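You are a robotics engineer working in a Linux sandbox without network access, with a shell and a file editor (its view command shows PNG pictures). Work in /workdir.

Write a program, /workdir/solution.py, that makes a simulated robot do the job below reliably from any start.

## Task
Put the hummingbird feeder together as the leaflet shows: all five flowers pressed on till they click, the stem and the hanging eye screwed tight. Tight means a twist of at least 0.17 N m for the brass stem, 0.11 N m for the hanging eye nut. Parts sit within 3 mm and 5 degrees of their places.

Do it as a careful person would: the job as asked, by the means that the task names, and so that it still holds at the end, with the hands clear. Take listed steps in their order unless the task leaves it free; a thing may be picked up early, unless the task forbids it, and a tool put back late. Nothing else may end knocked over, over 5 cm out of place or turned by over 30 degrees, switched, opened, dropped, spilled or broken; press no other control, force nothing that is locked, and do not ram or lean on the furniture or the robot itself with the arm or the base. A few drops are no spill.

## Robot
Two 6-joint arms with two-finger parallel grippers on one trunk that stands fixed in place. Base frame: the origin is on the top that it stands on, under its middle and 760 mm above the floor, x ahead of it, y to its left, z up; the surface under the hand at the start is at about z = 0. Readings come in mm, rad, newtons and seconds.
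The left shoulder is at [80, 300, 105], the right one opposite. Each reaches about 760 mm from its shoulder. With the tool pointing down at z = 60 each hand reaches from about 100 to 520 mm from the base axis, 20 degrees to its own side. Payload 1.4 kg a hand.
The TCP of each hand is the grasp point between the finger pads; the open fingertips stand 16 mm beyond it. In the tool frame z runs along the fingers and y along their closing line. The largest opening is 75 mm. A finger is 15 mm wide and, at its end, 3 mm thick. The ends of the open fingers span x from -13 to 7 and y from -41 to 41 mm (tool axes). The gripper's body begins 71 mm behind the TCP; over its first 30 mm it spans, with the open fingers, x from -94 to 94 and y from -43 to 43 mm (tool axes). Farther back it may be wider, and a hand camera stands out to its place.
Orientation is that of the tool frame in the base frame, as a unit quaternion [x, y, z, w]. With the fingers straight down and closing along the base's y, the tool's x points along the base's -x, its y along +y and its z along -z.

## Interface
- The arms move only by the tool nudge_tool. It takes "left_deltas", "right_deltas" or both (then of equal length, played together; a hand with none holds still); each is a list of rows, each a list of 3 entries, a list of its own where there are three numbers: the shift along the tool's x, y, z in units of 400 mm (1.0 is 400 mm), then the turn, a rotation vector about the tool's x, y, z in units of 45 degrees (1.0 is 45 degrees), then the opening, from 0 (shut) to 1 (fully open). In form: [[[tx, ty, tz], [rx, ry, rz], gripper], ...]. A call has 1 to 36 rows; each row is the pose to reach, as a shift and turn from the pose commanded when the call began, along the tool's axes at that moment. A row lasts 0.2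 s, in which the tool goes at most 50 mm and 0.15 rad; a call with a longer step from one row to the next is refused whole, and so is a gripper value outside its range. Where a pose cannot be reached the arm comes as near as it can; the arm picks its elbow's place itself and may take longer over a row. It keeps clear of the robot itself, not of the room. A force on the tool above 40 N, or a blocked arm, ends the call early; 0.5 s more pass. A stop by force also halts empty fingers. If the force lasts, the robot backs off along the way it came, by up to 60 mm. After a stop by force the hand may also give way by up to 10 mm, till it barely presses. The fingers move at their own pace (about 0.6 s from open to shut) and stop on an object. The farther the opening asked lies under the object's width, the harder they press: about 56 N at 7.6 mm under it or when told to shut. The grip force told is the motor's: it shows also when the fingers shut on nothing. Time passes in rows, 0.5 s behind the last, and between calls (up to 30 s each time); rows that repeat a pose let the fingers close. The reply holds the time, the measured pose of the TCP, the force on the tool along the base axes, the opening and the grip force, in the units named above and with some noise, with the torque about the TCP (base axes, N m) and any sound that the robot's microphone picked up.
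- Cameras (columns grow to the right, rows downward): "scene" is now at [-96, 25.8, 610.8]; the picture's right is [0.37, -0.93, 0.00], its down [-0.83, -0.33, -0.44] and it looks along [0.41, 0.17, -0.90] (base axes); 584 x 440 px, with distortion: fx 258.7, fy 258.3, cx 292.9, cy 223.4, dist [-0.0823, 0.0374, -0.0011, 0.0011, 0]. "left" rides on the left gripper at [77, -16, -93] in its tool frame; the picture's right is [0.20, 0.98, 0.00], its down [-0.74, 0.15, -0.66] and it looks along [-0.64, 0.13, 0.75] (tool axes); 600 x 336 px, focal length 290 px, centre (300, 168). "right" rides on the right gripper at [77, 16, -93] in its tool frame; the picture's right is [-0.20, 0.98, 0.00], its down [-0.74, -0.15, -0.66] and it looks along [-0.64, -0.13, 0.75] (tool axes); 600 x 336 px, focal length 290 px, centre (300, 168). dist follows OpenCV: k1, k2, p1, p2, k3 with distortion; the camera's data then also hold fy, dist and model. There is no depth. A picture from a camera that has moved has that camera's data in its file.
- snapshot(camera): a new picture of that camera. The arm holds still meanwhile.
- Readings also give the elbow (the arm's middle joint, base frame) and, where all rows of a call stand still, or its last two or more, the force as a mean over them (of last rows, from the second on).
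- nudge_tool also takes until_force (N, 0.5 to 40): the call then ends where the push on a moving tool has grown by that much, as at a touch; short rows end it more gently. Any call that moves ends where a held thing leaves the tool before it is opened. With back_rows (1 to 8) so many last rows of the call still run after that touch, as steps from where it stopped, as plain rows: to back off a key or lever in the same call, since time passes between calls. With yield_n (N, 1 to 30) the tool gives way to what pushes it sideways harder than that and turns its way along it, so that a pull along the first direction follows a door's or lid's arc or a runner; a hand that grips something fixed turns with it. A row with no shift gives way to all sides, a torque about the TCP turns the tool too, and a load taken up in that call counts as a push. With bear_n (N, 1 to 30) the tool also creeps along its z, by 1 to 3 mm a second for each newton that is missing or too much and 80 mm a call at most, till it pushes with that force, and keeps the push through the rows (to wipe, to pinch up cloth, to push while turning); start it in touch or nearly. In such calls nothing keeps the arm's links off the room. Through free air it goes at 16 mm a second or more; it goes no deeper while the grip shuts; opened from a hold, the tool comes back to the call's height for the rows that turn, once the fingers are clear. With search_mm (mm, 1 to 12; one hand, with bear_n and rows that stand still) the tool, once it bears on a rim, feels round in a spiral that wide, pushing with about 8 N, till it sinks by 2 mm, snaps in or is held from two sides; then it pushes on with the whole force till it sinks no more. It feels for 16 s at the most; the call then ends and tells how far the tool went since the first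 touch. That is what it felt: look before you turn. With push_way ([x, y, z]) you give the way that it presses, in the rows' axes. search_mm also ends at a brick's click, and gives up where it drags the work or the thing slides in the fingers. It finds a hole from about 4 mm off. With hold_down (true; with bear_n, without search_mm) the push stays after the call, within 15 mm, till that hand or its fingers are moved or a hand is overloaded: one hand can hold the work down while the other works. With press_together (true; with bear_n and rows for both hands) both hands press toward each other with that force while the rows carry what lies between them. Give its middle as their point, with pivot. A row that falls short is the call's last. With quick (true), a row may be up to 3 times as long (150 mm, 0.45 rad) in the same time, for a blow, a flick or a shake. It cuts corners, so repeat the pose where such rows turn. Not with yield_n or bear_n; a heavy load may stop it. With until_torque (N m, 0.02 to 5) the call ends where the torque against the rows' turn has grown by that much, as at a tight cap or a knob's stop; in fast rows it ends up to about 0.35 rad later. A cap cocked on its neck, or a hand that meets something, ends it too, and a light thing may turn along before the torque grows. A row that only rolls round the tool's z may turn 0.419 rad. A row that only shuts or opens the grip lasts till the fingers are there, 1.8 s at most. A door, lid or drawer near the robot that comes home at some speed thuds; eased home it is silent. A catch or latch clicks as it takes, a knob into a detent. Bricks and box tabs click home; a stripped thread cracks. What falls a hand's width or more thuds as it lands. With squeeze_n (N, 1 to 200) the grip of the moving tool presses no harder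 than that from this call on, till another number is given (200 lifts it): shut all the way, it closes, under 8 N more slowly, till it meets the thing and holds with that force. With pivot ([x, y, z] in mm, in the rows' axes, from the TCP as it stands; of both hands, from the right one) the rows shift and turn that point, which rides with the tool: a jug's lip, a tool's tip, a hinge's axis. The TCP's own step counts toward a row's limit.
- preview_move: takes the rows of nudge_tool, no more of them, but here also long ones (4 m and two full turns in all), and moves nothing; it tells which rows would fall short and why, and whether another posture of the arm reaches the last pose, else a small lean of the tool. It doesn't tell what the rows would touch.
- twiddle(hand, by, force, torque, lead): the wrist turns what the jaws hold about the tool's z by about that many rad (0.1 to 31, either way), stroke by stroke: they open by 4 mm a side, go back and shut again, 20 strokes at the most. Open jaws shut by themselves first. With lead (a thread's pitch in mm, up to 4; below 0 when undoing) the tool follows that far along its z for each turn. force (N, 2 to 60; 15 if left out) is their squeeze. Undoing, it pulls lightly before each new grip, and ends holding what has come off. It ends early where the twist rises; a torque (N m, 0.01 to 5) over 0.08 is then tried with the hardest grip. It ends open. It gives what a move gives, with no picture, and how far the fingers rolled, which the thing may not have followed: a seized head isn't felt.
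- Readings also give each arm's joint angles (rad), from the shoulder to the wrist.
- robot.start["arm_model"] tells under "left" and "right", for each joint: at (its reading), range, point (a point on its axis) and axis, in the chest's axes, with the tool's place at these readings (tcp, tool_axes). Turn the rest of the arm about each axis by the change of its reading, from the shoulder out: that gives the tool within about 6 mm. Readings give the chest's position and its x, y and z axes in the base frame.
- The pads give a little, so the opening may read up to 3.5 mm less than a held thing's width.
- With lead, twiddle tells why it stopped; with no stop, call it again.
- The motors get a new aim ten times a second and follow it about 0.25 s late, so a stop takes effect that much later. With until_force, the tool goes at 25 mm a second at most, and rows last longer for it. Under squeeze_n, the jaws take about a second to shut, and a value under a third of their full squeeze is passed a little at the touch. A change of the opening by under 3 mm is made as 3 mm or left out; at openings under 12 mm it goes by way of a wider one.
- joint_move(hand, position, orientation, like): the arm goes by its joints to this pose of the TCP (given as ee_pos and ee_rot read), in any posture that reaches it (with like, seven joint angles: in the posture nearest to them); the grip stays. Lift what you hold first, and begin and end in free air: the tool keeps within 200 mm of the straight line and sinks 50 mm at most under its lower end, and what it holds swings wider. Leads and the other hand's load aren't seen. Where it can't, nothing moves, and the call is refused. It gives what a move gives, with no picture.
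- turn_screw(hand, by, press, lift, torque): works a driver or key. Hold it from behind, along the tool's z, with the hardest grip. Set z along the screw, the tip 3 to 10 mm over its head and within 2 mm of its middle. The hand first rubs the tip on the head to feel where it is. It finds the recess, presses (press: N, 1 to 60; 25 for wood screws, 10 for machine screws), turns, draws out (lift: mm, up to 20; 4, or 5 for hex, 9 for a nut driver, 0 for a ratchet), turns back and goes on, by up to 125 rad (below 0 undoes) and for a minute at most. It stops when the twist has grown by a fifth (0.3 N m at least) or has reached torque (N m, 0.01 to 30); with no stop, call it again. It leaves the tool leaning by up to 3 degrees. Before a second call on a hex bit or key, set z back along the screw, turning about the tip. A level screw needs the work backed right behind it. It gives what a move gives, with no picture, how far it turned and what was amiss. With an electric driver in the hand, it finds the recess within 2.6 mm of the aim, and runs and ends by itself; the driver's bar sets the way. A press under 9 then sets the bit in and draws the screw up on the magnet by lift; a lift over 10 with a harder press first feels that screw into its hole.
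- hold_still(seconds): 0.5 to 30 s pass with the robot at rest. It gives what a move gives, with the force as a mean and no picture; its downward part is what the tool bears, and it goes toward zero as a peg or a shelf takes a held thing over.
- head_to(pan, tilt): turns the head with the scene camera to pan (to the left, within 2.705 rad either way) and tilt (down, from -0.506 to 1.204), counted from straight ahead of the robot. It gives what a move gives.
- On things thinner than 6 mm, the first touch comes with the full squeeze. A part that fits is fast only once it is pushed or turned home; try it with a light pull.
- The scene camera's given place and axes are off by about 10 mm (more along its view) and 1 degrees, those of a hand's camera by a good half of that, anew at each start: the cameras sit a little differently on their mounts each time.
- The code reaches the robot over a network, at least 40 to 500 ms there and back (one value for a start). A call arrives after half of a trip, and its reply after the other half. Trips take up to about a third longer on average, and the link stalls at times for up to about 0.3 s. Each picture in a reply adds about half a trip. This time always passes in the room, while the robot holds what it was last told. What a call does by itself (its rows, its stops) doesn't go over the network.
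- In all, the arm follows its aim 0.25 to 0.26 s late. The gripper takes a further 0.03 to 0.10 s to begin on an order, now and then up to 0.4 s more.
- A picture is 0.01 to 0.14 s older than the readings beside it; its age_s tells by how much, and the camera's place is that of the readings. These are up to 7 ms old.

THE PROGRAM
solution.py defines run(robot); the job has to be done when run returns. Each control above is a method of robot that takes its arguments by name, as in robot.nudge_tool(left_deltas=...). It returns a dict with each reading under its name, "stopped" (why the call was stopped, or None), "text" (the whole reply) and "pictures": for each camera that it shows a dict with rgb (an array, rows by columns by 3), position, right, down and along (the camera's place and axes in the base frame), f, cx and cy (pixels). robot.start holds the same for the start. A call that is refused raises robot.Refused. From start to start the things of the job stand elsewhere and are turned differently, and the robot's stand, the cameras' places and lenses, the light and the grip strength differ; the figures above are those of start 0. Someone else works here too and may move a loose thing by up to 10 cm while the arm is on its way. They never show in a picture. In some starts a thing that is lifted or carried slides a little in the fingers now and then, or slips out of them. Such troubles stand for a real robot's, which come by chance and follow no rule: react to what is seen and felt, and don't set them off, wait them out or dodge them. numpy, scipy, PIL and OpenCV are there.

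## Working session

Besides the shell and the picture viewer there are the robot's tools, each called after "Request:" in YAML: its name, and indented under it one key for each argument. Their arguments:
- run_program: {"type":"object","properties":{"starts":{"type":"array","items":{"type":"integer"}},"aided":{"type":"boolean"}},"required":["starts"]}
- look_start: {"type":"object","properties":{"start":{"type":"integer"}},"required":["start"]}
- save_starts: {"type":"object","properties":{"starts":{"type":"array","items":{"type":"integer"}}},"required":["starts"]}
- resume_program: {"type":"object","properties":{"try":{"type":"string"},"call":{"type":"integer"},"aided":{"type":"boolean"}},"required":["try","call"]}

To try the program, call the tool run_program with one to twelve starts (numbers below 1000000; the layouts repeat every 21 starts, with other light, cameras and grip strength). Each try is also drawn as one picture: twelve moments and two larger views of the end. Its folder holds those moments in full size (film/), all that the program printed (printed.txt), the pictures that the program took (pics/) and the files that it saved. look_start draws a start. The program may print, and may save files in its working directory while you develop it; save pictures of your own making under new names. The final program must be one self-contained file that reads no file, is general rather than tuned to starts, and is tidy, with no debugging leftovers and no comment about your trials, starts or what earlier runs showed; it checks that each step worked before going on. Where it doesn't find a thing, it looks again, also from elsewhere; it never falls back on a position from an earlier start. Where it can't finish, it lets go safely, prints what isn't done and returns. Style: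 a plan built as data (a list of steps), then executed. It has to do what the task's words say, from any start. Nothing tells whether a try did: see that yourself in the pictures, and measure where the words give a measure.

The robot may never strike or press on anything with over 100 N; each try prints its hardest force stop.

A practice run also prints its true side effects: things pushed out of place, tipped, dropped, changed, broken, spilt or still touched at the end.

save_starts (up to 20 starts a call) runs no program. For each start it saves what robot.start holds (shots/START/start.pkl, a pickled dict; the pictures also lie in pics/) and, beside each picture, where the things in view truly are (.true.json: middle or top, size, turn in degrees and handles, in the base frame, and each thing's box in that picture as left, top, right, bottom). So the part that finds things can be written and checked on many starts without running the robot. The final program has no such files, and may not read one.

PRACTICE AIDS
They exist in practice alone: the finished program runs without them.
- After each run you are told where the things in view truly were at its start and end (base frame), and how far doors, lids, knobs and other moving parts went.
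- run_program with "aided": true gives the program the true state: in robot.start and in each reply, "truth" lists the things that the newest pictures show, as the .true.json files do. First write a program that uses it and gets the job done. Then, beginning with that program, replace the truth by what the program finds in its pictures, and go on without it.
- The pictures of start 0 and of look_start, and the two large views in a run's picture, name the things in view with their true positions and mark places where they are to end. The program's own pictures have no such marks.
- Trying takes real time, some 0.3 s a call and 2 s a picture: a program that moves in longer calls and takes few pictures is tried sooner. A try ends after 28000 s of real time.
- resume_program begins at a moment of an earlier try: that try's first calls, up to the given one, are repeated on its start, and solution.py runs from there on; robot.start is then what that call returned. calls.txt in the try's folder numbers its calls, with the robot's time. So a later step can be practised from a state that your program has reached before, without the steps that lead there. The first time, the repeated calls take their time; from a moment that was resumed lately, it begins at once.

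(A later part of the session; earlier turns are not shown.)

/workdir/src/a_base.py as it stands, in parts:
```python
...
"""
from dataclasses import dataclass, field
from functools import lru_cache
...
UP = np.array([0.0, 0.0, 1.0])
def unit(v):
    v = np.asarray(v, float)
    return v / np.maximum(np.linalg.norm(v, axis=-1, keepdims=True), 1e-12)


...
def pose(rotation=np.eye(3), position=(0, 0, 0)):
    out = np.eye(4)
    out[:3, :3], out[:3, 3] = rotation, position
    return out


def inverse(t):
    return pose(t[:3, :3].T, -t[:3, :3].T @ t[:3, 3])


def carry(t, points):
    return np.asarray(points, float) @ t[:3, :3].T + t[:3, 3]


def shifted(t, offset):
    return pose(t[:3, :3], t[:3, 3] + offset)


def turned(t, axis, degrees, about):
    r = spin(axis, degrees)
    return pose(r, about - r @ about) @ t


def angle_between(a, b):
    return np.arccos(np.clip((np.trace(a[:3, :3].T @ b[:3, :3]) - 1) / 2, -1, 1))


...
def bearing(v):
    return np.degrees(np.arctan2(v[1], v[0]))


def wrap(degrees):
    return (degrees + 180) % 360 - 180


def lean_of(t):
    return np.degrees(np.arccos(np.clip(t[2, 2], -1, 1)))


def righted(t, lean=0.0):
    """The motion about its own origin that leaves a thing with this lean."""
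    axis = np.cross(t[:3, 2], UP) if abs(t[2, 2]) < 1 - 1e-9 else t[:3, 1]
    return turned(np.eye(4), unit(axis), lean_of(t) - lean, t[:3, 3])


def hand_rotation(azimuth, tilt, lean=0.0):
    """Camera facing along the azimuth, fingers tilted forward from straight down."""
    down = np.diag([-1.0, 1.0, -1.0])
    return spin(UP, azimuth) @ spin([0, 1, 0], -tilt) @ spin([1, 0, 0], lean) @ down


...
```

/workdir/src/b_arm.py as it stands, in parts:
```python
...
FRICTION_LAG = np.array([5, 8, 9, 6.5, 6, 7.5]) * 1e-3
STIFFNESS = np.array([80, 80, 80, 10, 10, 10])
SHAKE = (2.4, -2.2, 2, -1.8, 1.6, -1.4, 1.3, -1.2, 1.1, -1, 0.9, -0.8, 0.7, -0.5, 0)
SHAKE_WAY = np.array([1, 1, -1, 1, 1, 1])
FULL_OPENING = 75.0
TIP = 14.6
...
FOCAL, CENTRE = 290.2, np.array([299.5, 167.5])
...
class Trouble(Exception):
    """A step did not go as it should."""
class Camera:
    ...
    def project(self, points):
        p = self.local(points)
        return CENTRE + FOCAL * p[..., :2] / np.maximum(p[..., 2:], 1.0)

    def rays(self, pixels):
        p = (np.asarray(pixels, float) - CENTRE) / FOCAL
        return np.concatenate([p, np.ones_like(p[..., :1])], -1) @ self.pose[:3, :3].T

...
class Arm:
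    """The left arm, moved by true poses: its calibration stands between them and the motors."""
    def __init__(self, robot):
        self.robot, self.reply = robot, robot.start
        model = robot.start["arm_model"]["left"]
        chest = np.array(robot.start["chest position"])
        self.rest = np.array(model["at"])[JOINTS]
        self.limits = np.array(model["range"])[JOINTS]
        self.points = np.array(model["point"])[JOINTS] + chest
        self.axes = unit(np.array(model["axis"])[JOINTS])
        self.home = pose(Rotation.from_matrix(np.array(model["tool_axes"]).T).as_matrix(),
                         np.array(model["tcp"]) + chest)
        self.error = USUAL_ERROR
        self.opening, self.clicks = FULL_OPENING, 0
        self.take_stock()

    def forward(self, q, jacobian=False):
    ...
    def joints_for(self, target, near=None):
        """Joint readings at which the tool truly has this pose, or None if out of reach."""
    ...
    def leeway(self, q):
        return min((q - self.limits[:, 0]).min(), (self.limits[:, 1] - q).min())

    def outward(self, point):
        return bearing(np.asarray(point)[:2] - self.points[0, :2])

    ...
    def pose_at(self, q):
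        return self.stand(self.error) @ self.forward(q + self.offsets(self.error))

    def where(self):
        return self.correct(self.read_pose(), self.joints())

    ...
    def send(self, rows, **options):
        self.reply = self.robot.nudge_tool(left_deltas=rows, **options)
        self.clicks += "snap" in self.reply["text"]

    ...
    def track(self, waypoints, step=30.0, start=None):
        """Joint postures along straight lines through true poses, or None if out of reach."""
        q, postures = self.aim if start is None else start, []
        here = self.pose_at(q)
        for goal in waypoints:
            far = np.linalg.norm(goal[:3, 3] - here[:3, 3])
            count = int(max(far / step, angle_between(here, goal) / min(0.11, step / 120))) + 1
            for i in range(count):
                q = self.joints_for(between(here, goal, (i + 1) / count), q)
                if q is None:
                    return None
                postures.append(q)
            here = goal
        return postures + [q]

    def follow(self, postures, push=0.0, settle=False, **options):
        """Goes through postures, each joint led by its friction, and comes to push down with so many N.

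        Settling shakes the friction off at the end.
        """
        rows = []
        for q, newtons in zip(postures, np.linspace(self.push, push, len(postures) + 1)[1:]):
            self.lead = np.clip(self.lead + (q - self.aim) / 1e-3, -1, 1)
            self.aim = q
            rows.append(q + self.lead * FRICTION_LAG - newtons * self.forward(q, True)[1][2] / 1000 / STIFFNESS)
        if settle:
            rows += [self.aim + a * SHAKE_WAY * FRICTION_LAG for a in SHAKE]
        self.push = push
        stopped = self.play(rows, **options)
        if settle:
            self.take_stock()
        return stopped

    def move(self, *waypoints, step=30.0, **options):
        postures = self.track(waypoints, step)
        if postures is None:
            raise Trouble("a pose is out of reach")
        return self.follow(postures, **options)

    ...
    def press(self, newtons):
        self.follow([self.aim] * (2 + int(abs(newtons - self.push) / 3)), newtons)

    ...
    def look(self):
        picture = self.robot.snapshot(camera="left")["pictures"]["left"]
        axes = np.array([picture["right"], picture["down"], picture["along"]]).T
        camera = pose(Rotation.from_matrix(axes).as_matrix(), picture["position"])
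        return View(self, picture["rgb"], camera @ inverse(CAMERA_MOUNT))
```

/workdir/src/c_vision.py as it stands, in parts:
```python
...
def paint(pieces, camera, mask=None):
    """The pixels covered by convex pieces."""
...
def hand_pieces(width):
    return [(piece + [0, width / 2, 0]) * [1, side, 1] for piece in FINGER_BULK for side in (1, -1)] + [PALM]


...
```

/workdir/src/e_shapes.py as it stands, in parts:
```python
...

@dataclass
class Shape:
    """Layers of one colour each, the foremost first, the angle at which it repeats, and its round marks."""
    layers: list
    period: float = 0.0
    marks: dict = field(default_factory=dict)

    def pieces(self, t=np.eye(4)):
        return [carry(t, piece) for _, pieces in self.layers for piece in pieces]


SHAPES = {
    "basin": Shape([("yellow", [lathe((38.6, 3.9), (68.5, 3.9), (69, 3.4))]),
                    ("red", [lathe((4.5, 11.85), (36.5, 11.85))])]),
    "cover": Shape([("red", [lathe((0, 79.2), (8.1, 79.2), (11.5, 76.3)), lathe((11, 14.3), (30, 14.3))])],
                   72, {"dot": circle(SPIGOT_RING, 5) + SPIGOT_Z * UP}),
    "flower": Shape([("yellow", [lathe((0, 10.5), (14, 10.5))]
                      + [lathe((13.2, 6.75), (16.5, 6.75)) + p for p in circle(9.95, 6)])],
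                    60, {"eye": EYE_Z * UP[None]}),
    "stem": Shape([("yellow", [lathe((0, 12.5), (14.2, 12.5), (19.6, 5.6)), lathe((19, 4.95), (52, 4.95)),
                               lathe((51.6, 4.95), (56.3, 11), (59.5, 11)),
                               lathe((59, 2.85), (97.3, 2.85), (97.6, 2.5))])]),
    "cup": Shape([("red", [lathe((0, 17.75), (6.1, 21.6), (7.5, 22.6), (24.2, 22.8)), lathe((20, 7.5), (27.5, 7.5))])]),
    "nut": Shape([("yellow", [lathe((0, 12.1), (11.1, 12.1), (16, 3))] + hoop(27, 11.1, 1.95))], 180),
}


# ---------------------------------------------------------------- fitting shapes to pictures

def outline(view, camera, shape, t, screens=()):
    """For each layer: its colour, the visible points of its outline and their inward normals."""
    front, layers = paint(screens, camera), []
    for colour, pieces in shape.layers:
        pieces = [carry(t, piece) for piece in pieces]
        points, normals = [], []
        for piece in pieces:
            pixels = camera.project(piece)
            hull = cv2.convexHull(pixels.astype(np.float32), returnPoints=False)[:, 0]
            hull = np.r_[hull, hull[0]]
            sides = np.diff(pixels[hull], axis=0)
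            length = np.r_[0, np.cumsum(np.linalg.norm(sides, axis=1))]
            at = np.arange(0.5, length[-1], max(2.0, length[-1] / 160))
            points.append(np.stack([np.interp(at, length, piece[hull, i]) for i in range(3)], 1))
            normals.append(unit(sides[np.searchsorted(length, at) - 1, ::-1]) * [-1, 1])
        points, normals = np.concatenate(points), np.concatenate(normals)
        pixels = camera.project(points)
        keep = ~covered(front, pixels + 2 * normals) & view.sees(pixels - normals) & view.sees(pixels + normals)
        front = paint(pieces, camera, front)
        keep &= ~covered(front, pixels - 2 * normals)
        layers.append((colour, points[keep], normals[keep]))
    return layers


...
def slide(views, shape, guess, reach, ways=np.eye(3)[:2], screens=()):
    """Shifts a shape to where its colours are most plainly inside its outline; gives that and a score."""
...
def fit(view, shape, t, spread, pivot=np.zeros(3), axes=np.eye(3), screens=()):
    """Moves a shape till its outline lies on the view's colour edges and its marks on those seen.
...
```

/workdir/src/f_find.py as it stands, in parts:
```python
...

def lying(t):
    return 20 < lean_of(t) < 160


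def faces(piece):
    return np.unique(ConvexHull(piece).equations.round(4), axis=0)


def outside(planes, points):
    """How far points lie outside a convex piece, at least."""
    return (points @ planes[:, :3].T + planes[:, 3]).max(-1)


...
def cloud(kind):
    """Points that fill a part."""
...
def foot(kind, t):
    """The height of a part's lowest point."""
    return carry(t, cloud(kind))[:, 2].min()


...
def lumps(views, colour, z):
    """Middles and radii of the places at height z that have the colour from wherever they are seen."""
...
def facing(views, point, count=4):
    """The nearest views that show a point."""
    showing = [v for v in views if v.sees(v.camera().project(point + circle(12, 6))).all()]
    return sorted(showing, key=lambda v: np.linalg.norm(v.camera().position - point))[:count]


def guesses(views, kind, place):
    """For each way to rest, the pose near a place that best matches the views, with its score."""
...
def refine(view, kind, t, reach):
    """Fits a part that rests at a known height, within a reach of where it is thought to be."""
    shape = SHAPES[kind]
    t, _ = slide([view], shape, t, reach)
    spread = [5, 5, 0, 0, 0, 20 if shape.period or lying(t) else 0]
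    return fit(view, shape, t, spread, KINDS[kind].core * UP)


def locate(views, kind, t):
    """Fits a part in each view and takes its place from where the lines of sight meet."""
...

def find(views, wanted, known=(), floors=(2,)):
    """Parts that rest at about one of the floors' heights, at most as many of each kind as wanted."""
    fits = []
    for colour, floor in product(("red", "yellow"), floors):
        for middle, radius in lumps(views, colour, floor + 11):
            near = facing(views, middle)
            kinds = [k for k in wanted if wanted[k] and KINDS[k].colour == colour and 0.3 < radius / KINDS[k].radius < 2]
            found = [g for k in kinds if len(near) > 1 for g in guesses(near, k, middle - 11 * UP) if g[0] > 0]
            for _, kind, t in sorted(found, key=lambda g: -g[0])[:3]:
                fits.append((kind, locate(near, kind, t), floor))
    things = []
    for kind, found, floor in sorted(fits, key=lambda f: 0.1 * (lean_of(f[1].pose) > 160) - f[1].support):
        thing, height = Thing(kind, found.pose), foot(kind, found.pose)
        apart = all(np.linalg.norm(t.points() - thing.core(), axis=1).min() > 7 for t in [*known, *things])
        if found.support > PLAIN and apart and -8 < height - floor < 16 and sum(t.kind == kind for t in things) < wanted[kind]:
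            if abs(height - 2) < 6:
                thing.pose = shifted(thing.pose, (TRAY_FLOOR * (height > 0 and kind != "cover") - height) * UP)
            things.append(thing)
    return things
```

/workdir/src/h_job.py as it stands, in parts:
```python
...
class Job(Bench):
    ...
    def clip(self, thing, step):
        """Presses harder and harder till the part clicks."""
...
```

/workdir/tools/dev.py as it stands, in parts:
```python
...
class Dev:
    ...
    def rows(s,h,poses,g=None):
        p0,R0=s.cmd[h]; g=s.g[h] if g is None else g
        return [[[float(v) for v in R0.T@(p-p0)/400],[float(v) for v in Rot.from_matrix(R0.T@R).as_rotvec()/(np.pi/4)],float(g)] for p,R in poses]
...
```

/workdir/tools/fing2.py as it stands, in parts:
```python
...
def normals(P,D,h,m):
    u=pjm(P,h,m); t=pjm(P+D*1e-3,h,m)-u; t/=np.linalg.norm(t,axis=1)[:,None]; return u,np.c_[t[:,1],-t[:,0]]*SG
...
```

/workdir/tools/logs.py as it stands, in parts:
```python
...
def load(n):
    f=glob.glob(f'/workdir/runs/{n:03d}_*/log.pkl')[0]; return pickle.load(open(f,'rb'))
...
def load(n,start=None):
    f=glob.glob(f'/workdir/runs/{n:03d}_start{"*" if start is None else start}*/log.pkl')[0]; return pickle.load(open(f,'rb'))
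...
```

```bash
cd /workdir; cp -r src old/src_$(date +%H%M); python3 - <<'E'
import re
def sub(f,a,b):
    s=open(f).read(); assert s.count(a)==1,(f,a,s.count(a)); open(f,'w').write(s.replace(a,b))
sub('src/a_base.py','from dataclasses import','from collections import Counter\nfrom dataclasses import')
# arm
sub('src/b_arm.py','''        rows = []
        for q, newtons in zip(postures, np.linspace(self.push, push, len(postures) + 1)[1:]):
            self.lead = np.clip(self.lead + (q - self.aim) / 1e-3, -1, 1)
            self.aim = q
            rows.append(q + self.lead * FRICTION_LAG - newtons * self.forward(q, True)[1][2] / 1000 / STIFFNESS)
        if settle:
            rows += [self.aim + a * SHAKE_WAY * FRICTION_LAG for a in SHAKE]
        self.push = push
''','''        rows = []
        for q in postures + postures[-1:] * (2 + int(abs(push - self.push) / 3) - len(postures)):
            self.lead = np.clip(self.lead + (q - self.aim) / 1e-3, -1, 1)
            self.aim, self.push = q, self.push + np.clip(push - self.push, -3, 3)
            rows.append(q + self.lead * FRICTION_LAG - self.push * self.forward(q, True)[1][2] / 1000 / STIFFNESS)
        if settle:
            rows += [self.aim + a * SHAKE_WAY * FRICTION_LAG for a in SHAKE]
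''')
sub('src/b_arm.py','self.follow([self.aim] * (2 + int(abs(newtons - self.push) / 3)), newtons)','self.follow([self.aim], newtons)')
sub('src/b_arm.py','self.opening, self.clicks = FULL_OPENING, 0','self.opening, self.clicked = FULL_OPENING, False')
sub('src/b_arm.py','self.clicks += "snap" in self.reply["text"]','self.clicked |= "snap" in self.reply["text"]')
sub('src/b_arm.py','''angle_between(here, goal) / min(0.11, step / 120))) + 1''','''angle_between(here, goal) / min(0.135, step / 120))) + 1''')
# shapes: colourless layers only hide
sub('src/e_shapes.py','''    """Layers of one colour each, the foremost first, the angle at which it repeats, and its round marks."""''',
'''    """Layers of one colour each, the foremost first, the angle at which it repeats, and its round marks.

    A layer without a colour only hides what is behind it.
    """''')
sub('src/e_shapes.py','''        layers.append((colour, points[keep], normals[keep]))
    return layers''','''        layers.append((colour, points[keep], normals[keep]))
    return [layer for layer in layers if layer[0]]''')
# finding
s=open('src/f_find.py').read()
a=s.index('@dataclass\nclass Kind'); b=s.index('def lying(t)')
s=s[:a]+'''@dataclass
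class Kind:
    """A part: the colour, height and radius of its bulk, the leans it can rest at, and how it is held.

    A hold is a height on the part and its width there; a second one is for the part upside down.
    """
    count: int
    colour: str
    core: float
    radius: float
    leans: tuple
    holds: tuple
    squeeze: float


KINDS = {
    "basin": Kind(1, "red", core=14, radius=11.5, leans=(0,), holds=((27, 23.4),), squeeze=30),
    "cover": Kind(1, "red", core=8, radius=79, leans=(0,), holds=((22, 28.6),), squeeze=30),
    "flower": Kind(5, "yellow", core=10, radius=13, leans=(0, 66, 180), holds=((15.3, 31), (3, 20.5)), squeeze=30),
    "stem": Kind(1, "yellow", core=8, radius=11, leans=(0, 92), holds=((57.5, 21),), squeeze=200),
    "cup": Kind(1, "red", core=14, radius=20, leans=(0, 90, 180), holds=((19, 44.8), (12, 44.8)), squeeze=15),
    "nut": Kind(1, "yellow", core=7, radius=11, leans=(0, 90), holds=((9, 22.8),), squeeze=30),
}
ZONE = np.stack(np.meshgrid(np.arange(20, 500, 2.0), np.arange(-260, 560, 2.0), [0.0], indexing="ij"), -1)[:, :, 0]
PLAIN = 0.5


@dataclass(eq=False)
class Thing:
    """A part at a pose. Its work counts the presses or degrees that went into making it fast."""
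    kind: str
    pose: np.ndarray
    upturned: bool = False
    fast: bool = False
    work: float = 0.0

    def points(self):
        return carry(self.pose, cloud(self.kind))

    def pieces(self, frame=np.eye(4)):
        return SHAPES[self.kind].pieces(frame @ self.pose)

    def top(self):
        return self.points()[:, 2].max()

    def core(self):
        return carry(self.pose, KINDS[self.kind].core * UP)

    def grip(self):
        return carry(self.pose, KINDS[self.kind].holds[self.upturned][0] * UP)

    def width(self):
        return KINDS[self.kind].holds[self.upturned][1]


'''+s[b:]
a=s.index('def find(views')
s=s[:a]+'''def find(views, wanted, known=(), floors=(2,)):
    """Parts that rest at about one of the floors' heights, at most as many of each kind as wanted."""
    fits = []
    for colour, floor in product(("red", "yellow"), floors):
        for middle, radius in lumps(views, colour, floor + 11):
            near = facing(views, middle)
            kinds = [k for k in +wanted if KINDS[k].colour == colour and 0.3 < radius / KINDS[k].radius < 2]
            found = [g for k in kinds if len(near) > 1 for g in guesses(near, k, middle - 11 * UP) if g[0] > 0]
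            for _, kind, t in sorted(found, key=lambda g: -g[0])[:3]:
                fits.append((kind, locate(near, kind, t), floor))
    things = []
    for kind, found, floor in sorted(fits, key=lambda f: 0.1 * (lean_of(f[1].pose) > 160) - f[1].support):
        thing = Thing(kind, found.pose, upturned=bool(lean_of(found.pose) > 160))
        apart = all(np.linalg.norm(t.points() - thing.core(), axis=1).min() > 7 for t in [*known, *things])
        level = -8 < foot(kind, found.pose) - floor < 16
        if found.support > PLAIN and apart and level and census(things)[kind] < wanted[kind]:
            things.append(thing)
    return things


def census(things):
    return Counter(thing.kind for thing in things)


def presence(view, thing, others):
    """Whether a part's colour fills its place; None if too much of that place is hidden."""
    colour, camera = KINDS[thing.kind].colour, view.camera()
    screens = [piece for other in others if KINDS[other.kind].colour == colour or other.top() > thing.top() + 5
               for piece in other.pieces()]
    own = paint(thing.pieces(), camera) > 0
    free = own & (paint(screens, camera) == 0) & ~view.hidden
    pixels = camera.project(thing.points())
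    if free.sum() * (np.abs(pixels - CENTRE) < CENTRE).all(1).mean() <= 0.3 * own.sum():
        return None
    return bool(view.solid[colour][free].mean() > 0.5)
'''
open('src/f_find.py','w').write(s)
E
cat > src/g_motion.py <<'E'


# ---------------------------------------------------------------- moving among the parts

BODY = np.array([[x, y, z] for x in (-94, 94) for y in (-45, 45) for z in (-71, -180)])
TRAY_RIM, TALLEST_LOOSE = 16.0, 104.0
MARGIN, BITE, SLACK = 14.0, 6.0, 14.0
SHOULDER = np.eye(6)[1]
LIFTS = (0, 0.05, 0.1, 0.17, 0.26, 0.38, 0.5, 0.65, 0.8)
LEVERS = np.array([380, 380, 330, 300, 300, 280])
CLEAR_PIXEL = np.array([300.0, 90.0])


def holding(point, azimuth, tilt):
    """The tool pose with a point between the pads, near their ends."""
    r = hand_rotation(azimuth, tilt)
    return pose(r, point - (TIP - BITE) * r[:, 2])


def azimuth_of(tool):
    return bearing(tool[:3, 1]) - 90


def paced(corners):
    """Postures along a path through joint space that sets out and arrives slowly."""
    length, marks = np.r_[0, np.cumsum(np.abs(np.diff(corners, axis=0) * LEVERS).max(1) + 1e-6)], [0]
    while marks[-1] < length[-1]:
        marks.append(marks[-1] + min(36, 8 + 0.7 * marks[-1], 4 + 0.4 * (length[-1] - marks[-1])))
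    return list(np.stack([np.interp(marks[1:], length, column) for column in np.transpose(corners)], 1))


class Gauge:
    """Tells how much room the hand and its load have at a tool pose."""

    def __init__(self, things, width, load=None):
        pieces = hand_pieces(width) + [BODY] + ([load.points()] if load else [])
        self.hulls, self.corners = [faces(piece) for piece in pieces], np.concatenate(pieces)
        self.points = np.concatenate([np.zeros((0, 3))] + [thing.points() for thing in things])

    def gap(self, tool):
        local = carry(inverse(tool), self.points)
        local = local[np.linalg.norm(local, axis=1) < 220]
        return min(outside(planes, local).min(initial=100) for planes in self.hulls)

    def room(self, tool, floor):
        above = carry(tool, self.corners)[:, 2].min() - floor
        return min(above, self.gap(tool))

    def fits(self, tool, gap):
        """Whether the fingers are clear of the table, the body of the tray's rim, and all of the things."""
        tips = carry(tool, self.corners[:8])[:, 2].min()
        return tips > 0 and carry(tool, BODY)[:, 2].min() > TRAY_RIM + 3 and self.gap(tool) > gap


class Bench:
    """The arm among the things it knows of. The held part's pose is in the tool frame.

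    While in doubt, it takes it that things may be anywhere.
    """

    def __init__(self, robot):
        self.arm = Arm(robot)
        self.loose, self.feeder, self.held = [], [], None
        self.in_doubt, self.setbacks = True, 0

    def gauge(self):
        width = self.held.width() if self.held else max(self.arm.width(), self.arm.opening)
        return Gauge(self.loose + self.feeder, width, self.held)

    def skyline(self):
        """The height that the hand keeps above on its way, since the feeder may be moved at any time."""
        return max([TALLEST_LOOSE if self.in_doubt else TRAY_RIM] + [thing.top() for thing in self.feeder])

    def reaches(self, *tools, leeway=0.07):
        return all(q is not None and self.arm.leeway(q) > leeway for q in map(self.arm.joints_for, tools))

    def travel(self, goal, floor=None, settle=False):
        """Goes to a pose or a posture, lifting the arm at the shoulder as far as the things need it."""
        start, end = self.arm.aim, goal if goal.ndim == 1 else self.arm.joints_for(goal)
        if end is None:
            raise Trouble("a pose is out of reach")
        gauge, floor = self.gauge(), floor or self.skyline()

        def clear(a, b, height, need):
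            return all(gauge.room(self.arm.pose_at(q), height) > need for q in paced([a, b])[::-1])

        def lifted(q):
            need = min(MARGIN, gauge.room(self.arm.pose_at(q), TRAY_RIM)) - 3
            high = [(lift, q - lift * SHOULDER) for lift in LIFTS]
            return [(lift, up) for lift, up in high
                    if clear(up, up, floor, MARGIN) and self.arm.leeway(up) > 0 and clear(q, up, TRAY_RIM, need)]

        for (_, up), (_, over) in sorted(product(lifted(start), lifted(end)), key=lambda p: p[0][0] + p[1][0]):
            if clear(over, up, floor, MARGIN):
                self.arm.follow(paced([start, up, over, end]), settle=settle)
                return
        raise Trouble("there is no free way")

    def rise(self, height):
        """Goes straight up by so much, or as far as the arm can."""
        here = self.arm.pose_at(self.arm.aim)
        for share in (1, 0.8, 0.6, 0.4, 0.2):
            postures = self.arm.track([shifted(here, share * height * UP)], 9)
            if postures:
                self.arm.follow(postures)
                return

    def look_at(self, point, azimuth, tilt, distance):
        """Takes a picture of a point from the free pose that is nearest to the wanted one."""
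        self.arm.opening = FULL_OPENING
        gauge, floor = self.gauge(), self.skyline() if self.in_doubt else TRAY_RIM
        changes = product((0, 25, 50, 80, 120), (0, 20, -20, 45, -45, 75, -75, 110, -110), (0, 10, -10, 20, 32))
        for farther, turn, more in sorted(changes, key=lambda c: 0.6 * c[0] + abs(c[1]) + 2 * abs(c[2])):
            r = hand_rotation(azimuth + turn, tilt + more)
            camera = Camera(pose(r), self.arm.error)
            tool = pose(r, point - camera.position - (distance + farther) * unit(camera.rays(CLEAR_PIXEL)))
            if gauge.room(tool, floor) > MARGIN + 2 and np.linalg.norm(tool[:2, 3]) > 150 and self.reaches(tool):
                self.travel(tool, floor if self.in_doubt or gauge.gap(tool) < 100 else TRAY_RIM)
                return self.arm.look()
        raise Trouble("there is no free view")

    def grasps(self, thing, tilts):
        """Tool poses at which the open hand fits round a loose part, the handiest first.

        After a setback another side is tried first.
        """
        point, period = thing.grip(), SHAPES[thing.kind].period
        gauge = Gauge([t for t in self.loose + self.feeder if t is not thing], thing.width() + SLACK)
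        handy = self.arm.outward(point) + (0, 0, 55, -55)[self.setbacks % 4]
        if lying(thing.pose):
            options = [(0, bearing(thing.pose[:3, 2]) + turn) for turn in (0, 180)]
        else:
            options = [(80 * bool(period and turn % period), bearing(thing.pose[:3, 0]) + turn)
                       for turn in range(0, 360, 12)]
        options.sort(key=lambda o: o[0] + abs(wrap(o[1] - handy)))
        for gap, tilt, (_, azimuth) in product((5, 1.5), tilts, options):
            tool = holding(point, azimuth, tilt)
            above = shifted(tool, self.headroom(thing, tool) * UP)
            if gauge.fits(tool, gap) and gauge.fits(shifted(tool, 15 * UP), gap) and self.reaches(tool, above):
                yield tool

    def headroom(self, thing, tool):
        """How far the hand has to rise for its fingertips to pass over a thing."""
        return thing.top() + TIP + 8 - tool[2, 3]

    def close_on(self, thing):
        if abs(self.arm.grip(0, squeeze_n=KINDS[thing.kind].squeeze) - thing.width()) > 4:
            raise Trouble(f"the fingers did not get the {thing.kind}")

    def pick(self, thing, tool):
        """Takes a last look at a loose part, grips it with the tool's pose corrected, and lifts it."""
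        planned = thing.grip()
        view = self.look_at(thing.points().mean(0), azimuth_of(tool), 10, 170)
        found = refine(view, thing.kind, thing.pose, 14)
        if found.support < PLAIN:
            raise Trouble(f"the {thing.kind} is not where it was")
        turn = wrap(bearing(found.pose[:3, 2]) - bearing(thing.pose[:3, 2])) * lying(thing.pose)
        thing.pose = found.pose
        tool = shifted(turned(tool, UP, turn, planned), thing.grip() - planned)
        self.arm.opening = thing.width() + SLACK
        self.travel(shifted(tool, self.headroom(thing, tool) * UP), TRAY_RIM)
        self.arm.move(shifted(tool, 8 * UP), step=9)
        self.arm.move(tool, step=4)
        if self.arm.where()[2, 3] > tool[2, 3] + 4.5:
            raise Trouble(f"the fingers do not get down beside the {thing.kind}")
        self.close_on(thing)
        held = Thing(thing.kind, inverse(self.arm.where()) @ thing.pose, thing.upturned)
        square = unit(held.pose[:3, 2] * [1, 0, 1])
        held.pose = turned(held.pose, np.cross(held.pose[:3, 2], square), np.degrees(1), held.grip())
        held.pose = shifted(held.pose, -held.grip() * [0, 1, 0])
        self.held, self.arm.clicked = held, False
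        self.loose.remove(thing)
        self.rise(32)

    def sight_held(self, view):
        """Measures how the part sits in the fingers."""
        tool, shape = view.tool(), SHAPES[self.held.kind]
        t, _ = slide([view], shape, tool @ self.held.pose, 7, view.camera().pose[:3, :2].T)
        across = unit(np.cross(tool[:3, 1], t[:3, 2]))
        axes = np.array([across, np.cross(t[:3, 2], across), t[:3, 2]]).T
        pivot = carry(inverse(self.held.pose), self.held.grip())
        found = fit(view, shape, t, [2, 1, 2, 0.3, 1.5, 15 * bool(shape.period)], pivot, axes)
        if found.support < 0.35:
            raise Trouble(f"the {self.held.kind} is not seen in the fingers")
        self.held.pose = inverse(tool) @ found.pose

    def carrying(self, place, azimuth, lean=0.0):
        """The tool pose that has the held part upright, or leaning, with its foot at a place."""
        tool = pose(hand_rotation(azimuth, 0))
        tool = righted(tool @ self.held.pose, lean) @ tool
        return shifted(tool, place - (tool @ self.held.pose)[:3, 3])

    def let_go(self, thing):
        """Opens the fingers round a thing and rises clear of it."""
        self.arm.press(0)
        self.arm.grip(self.arm.width() + SLACK)
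        self.held = None
        self.rise(self.headroom(thing, self.arm.where()))
E
tail -c 200 src/f_find.py | cat -A | tail -3; tail -c 100 src/e_shapes.py | cat -A | tail -3
```

```text
    if free.sum() * (np.abs(pixels - CENTRE) < CENTRE).all(1).mean() <= 0.3 * own.sum():$
        return None$
    return bool(view.solid[colour][free].mean() > 0.5)$
return Fit(placed(x), (np.abs(r[:count]) < 1.2).sum() / total, tuple(mark[:2] for mark in marks))$
$
$
```

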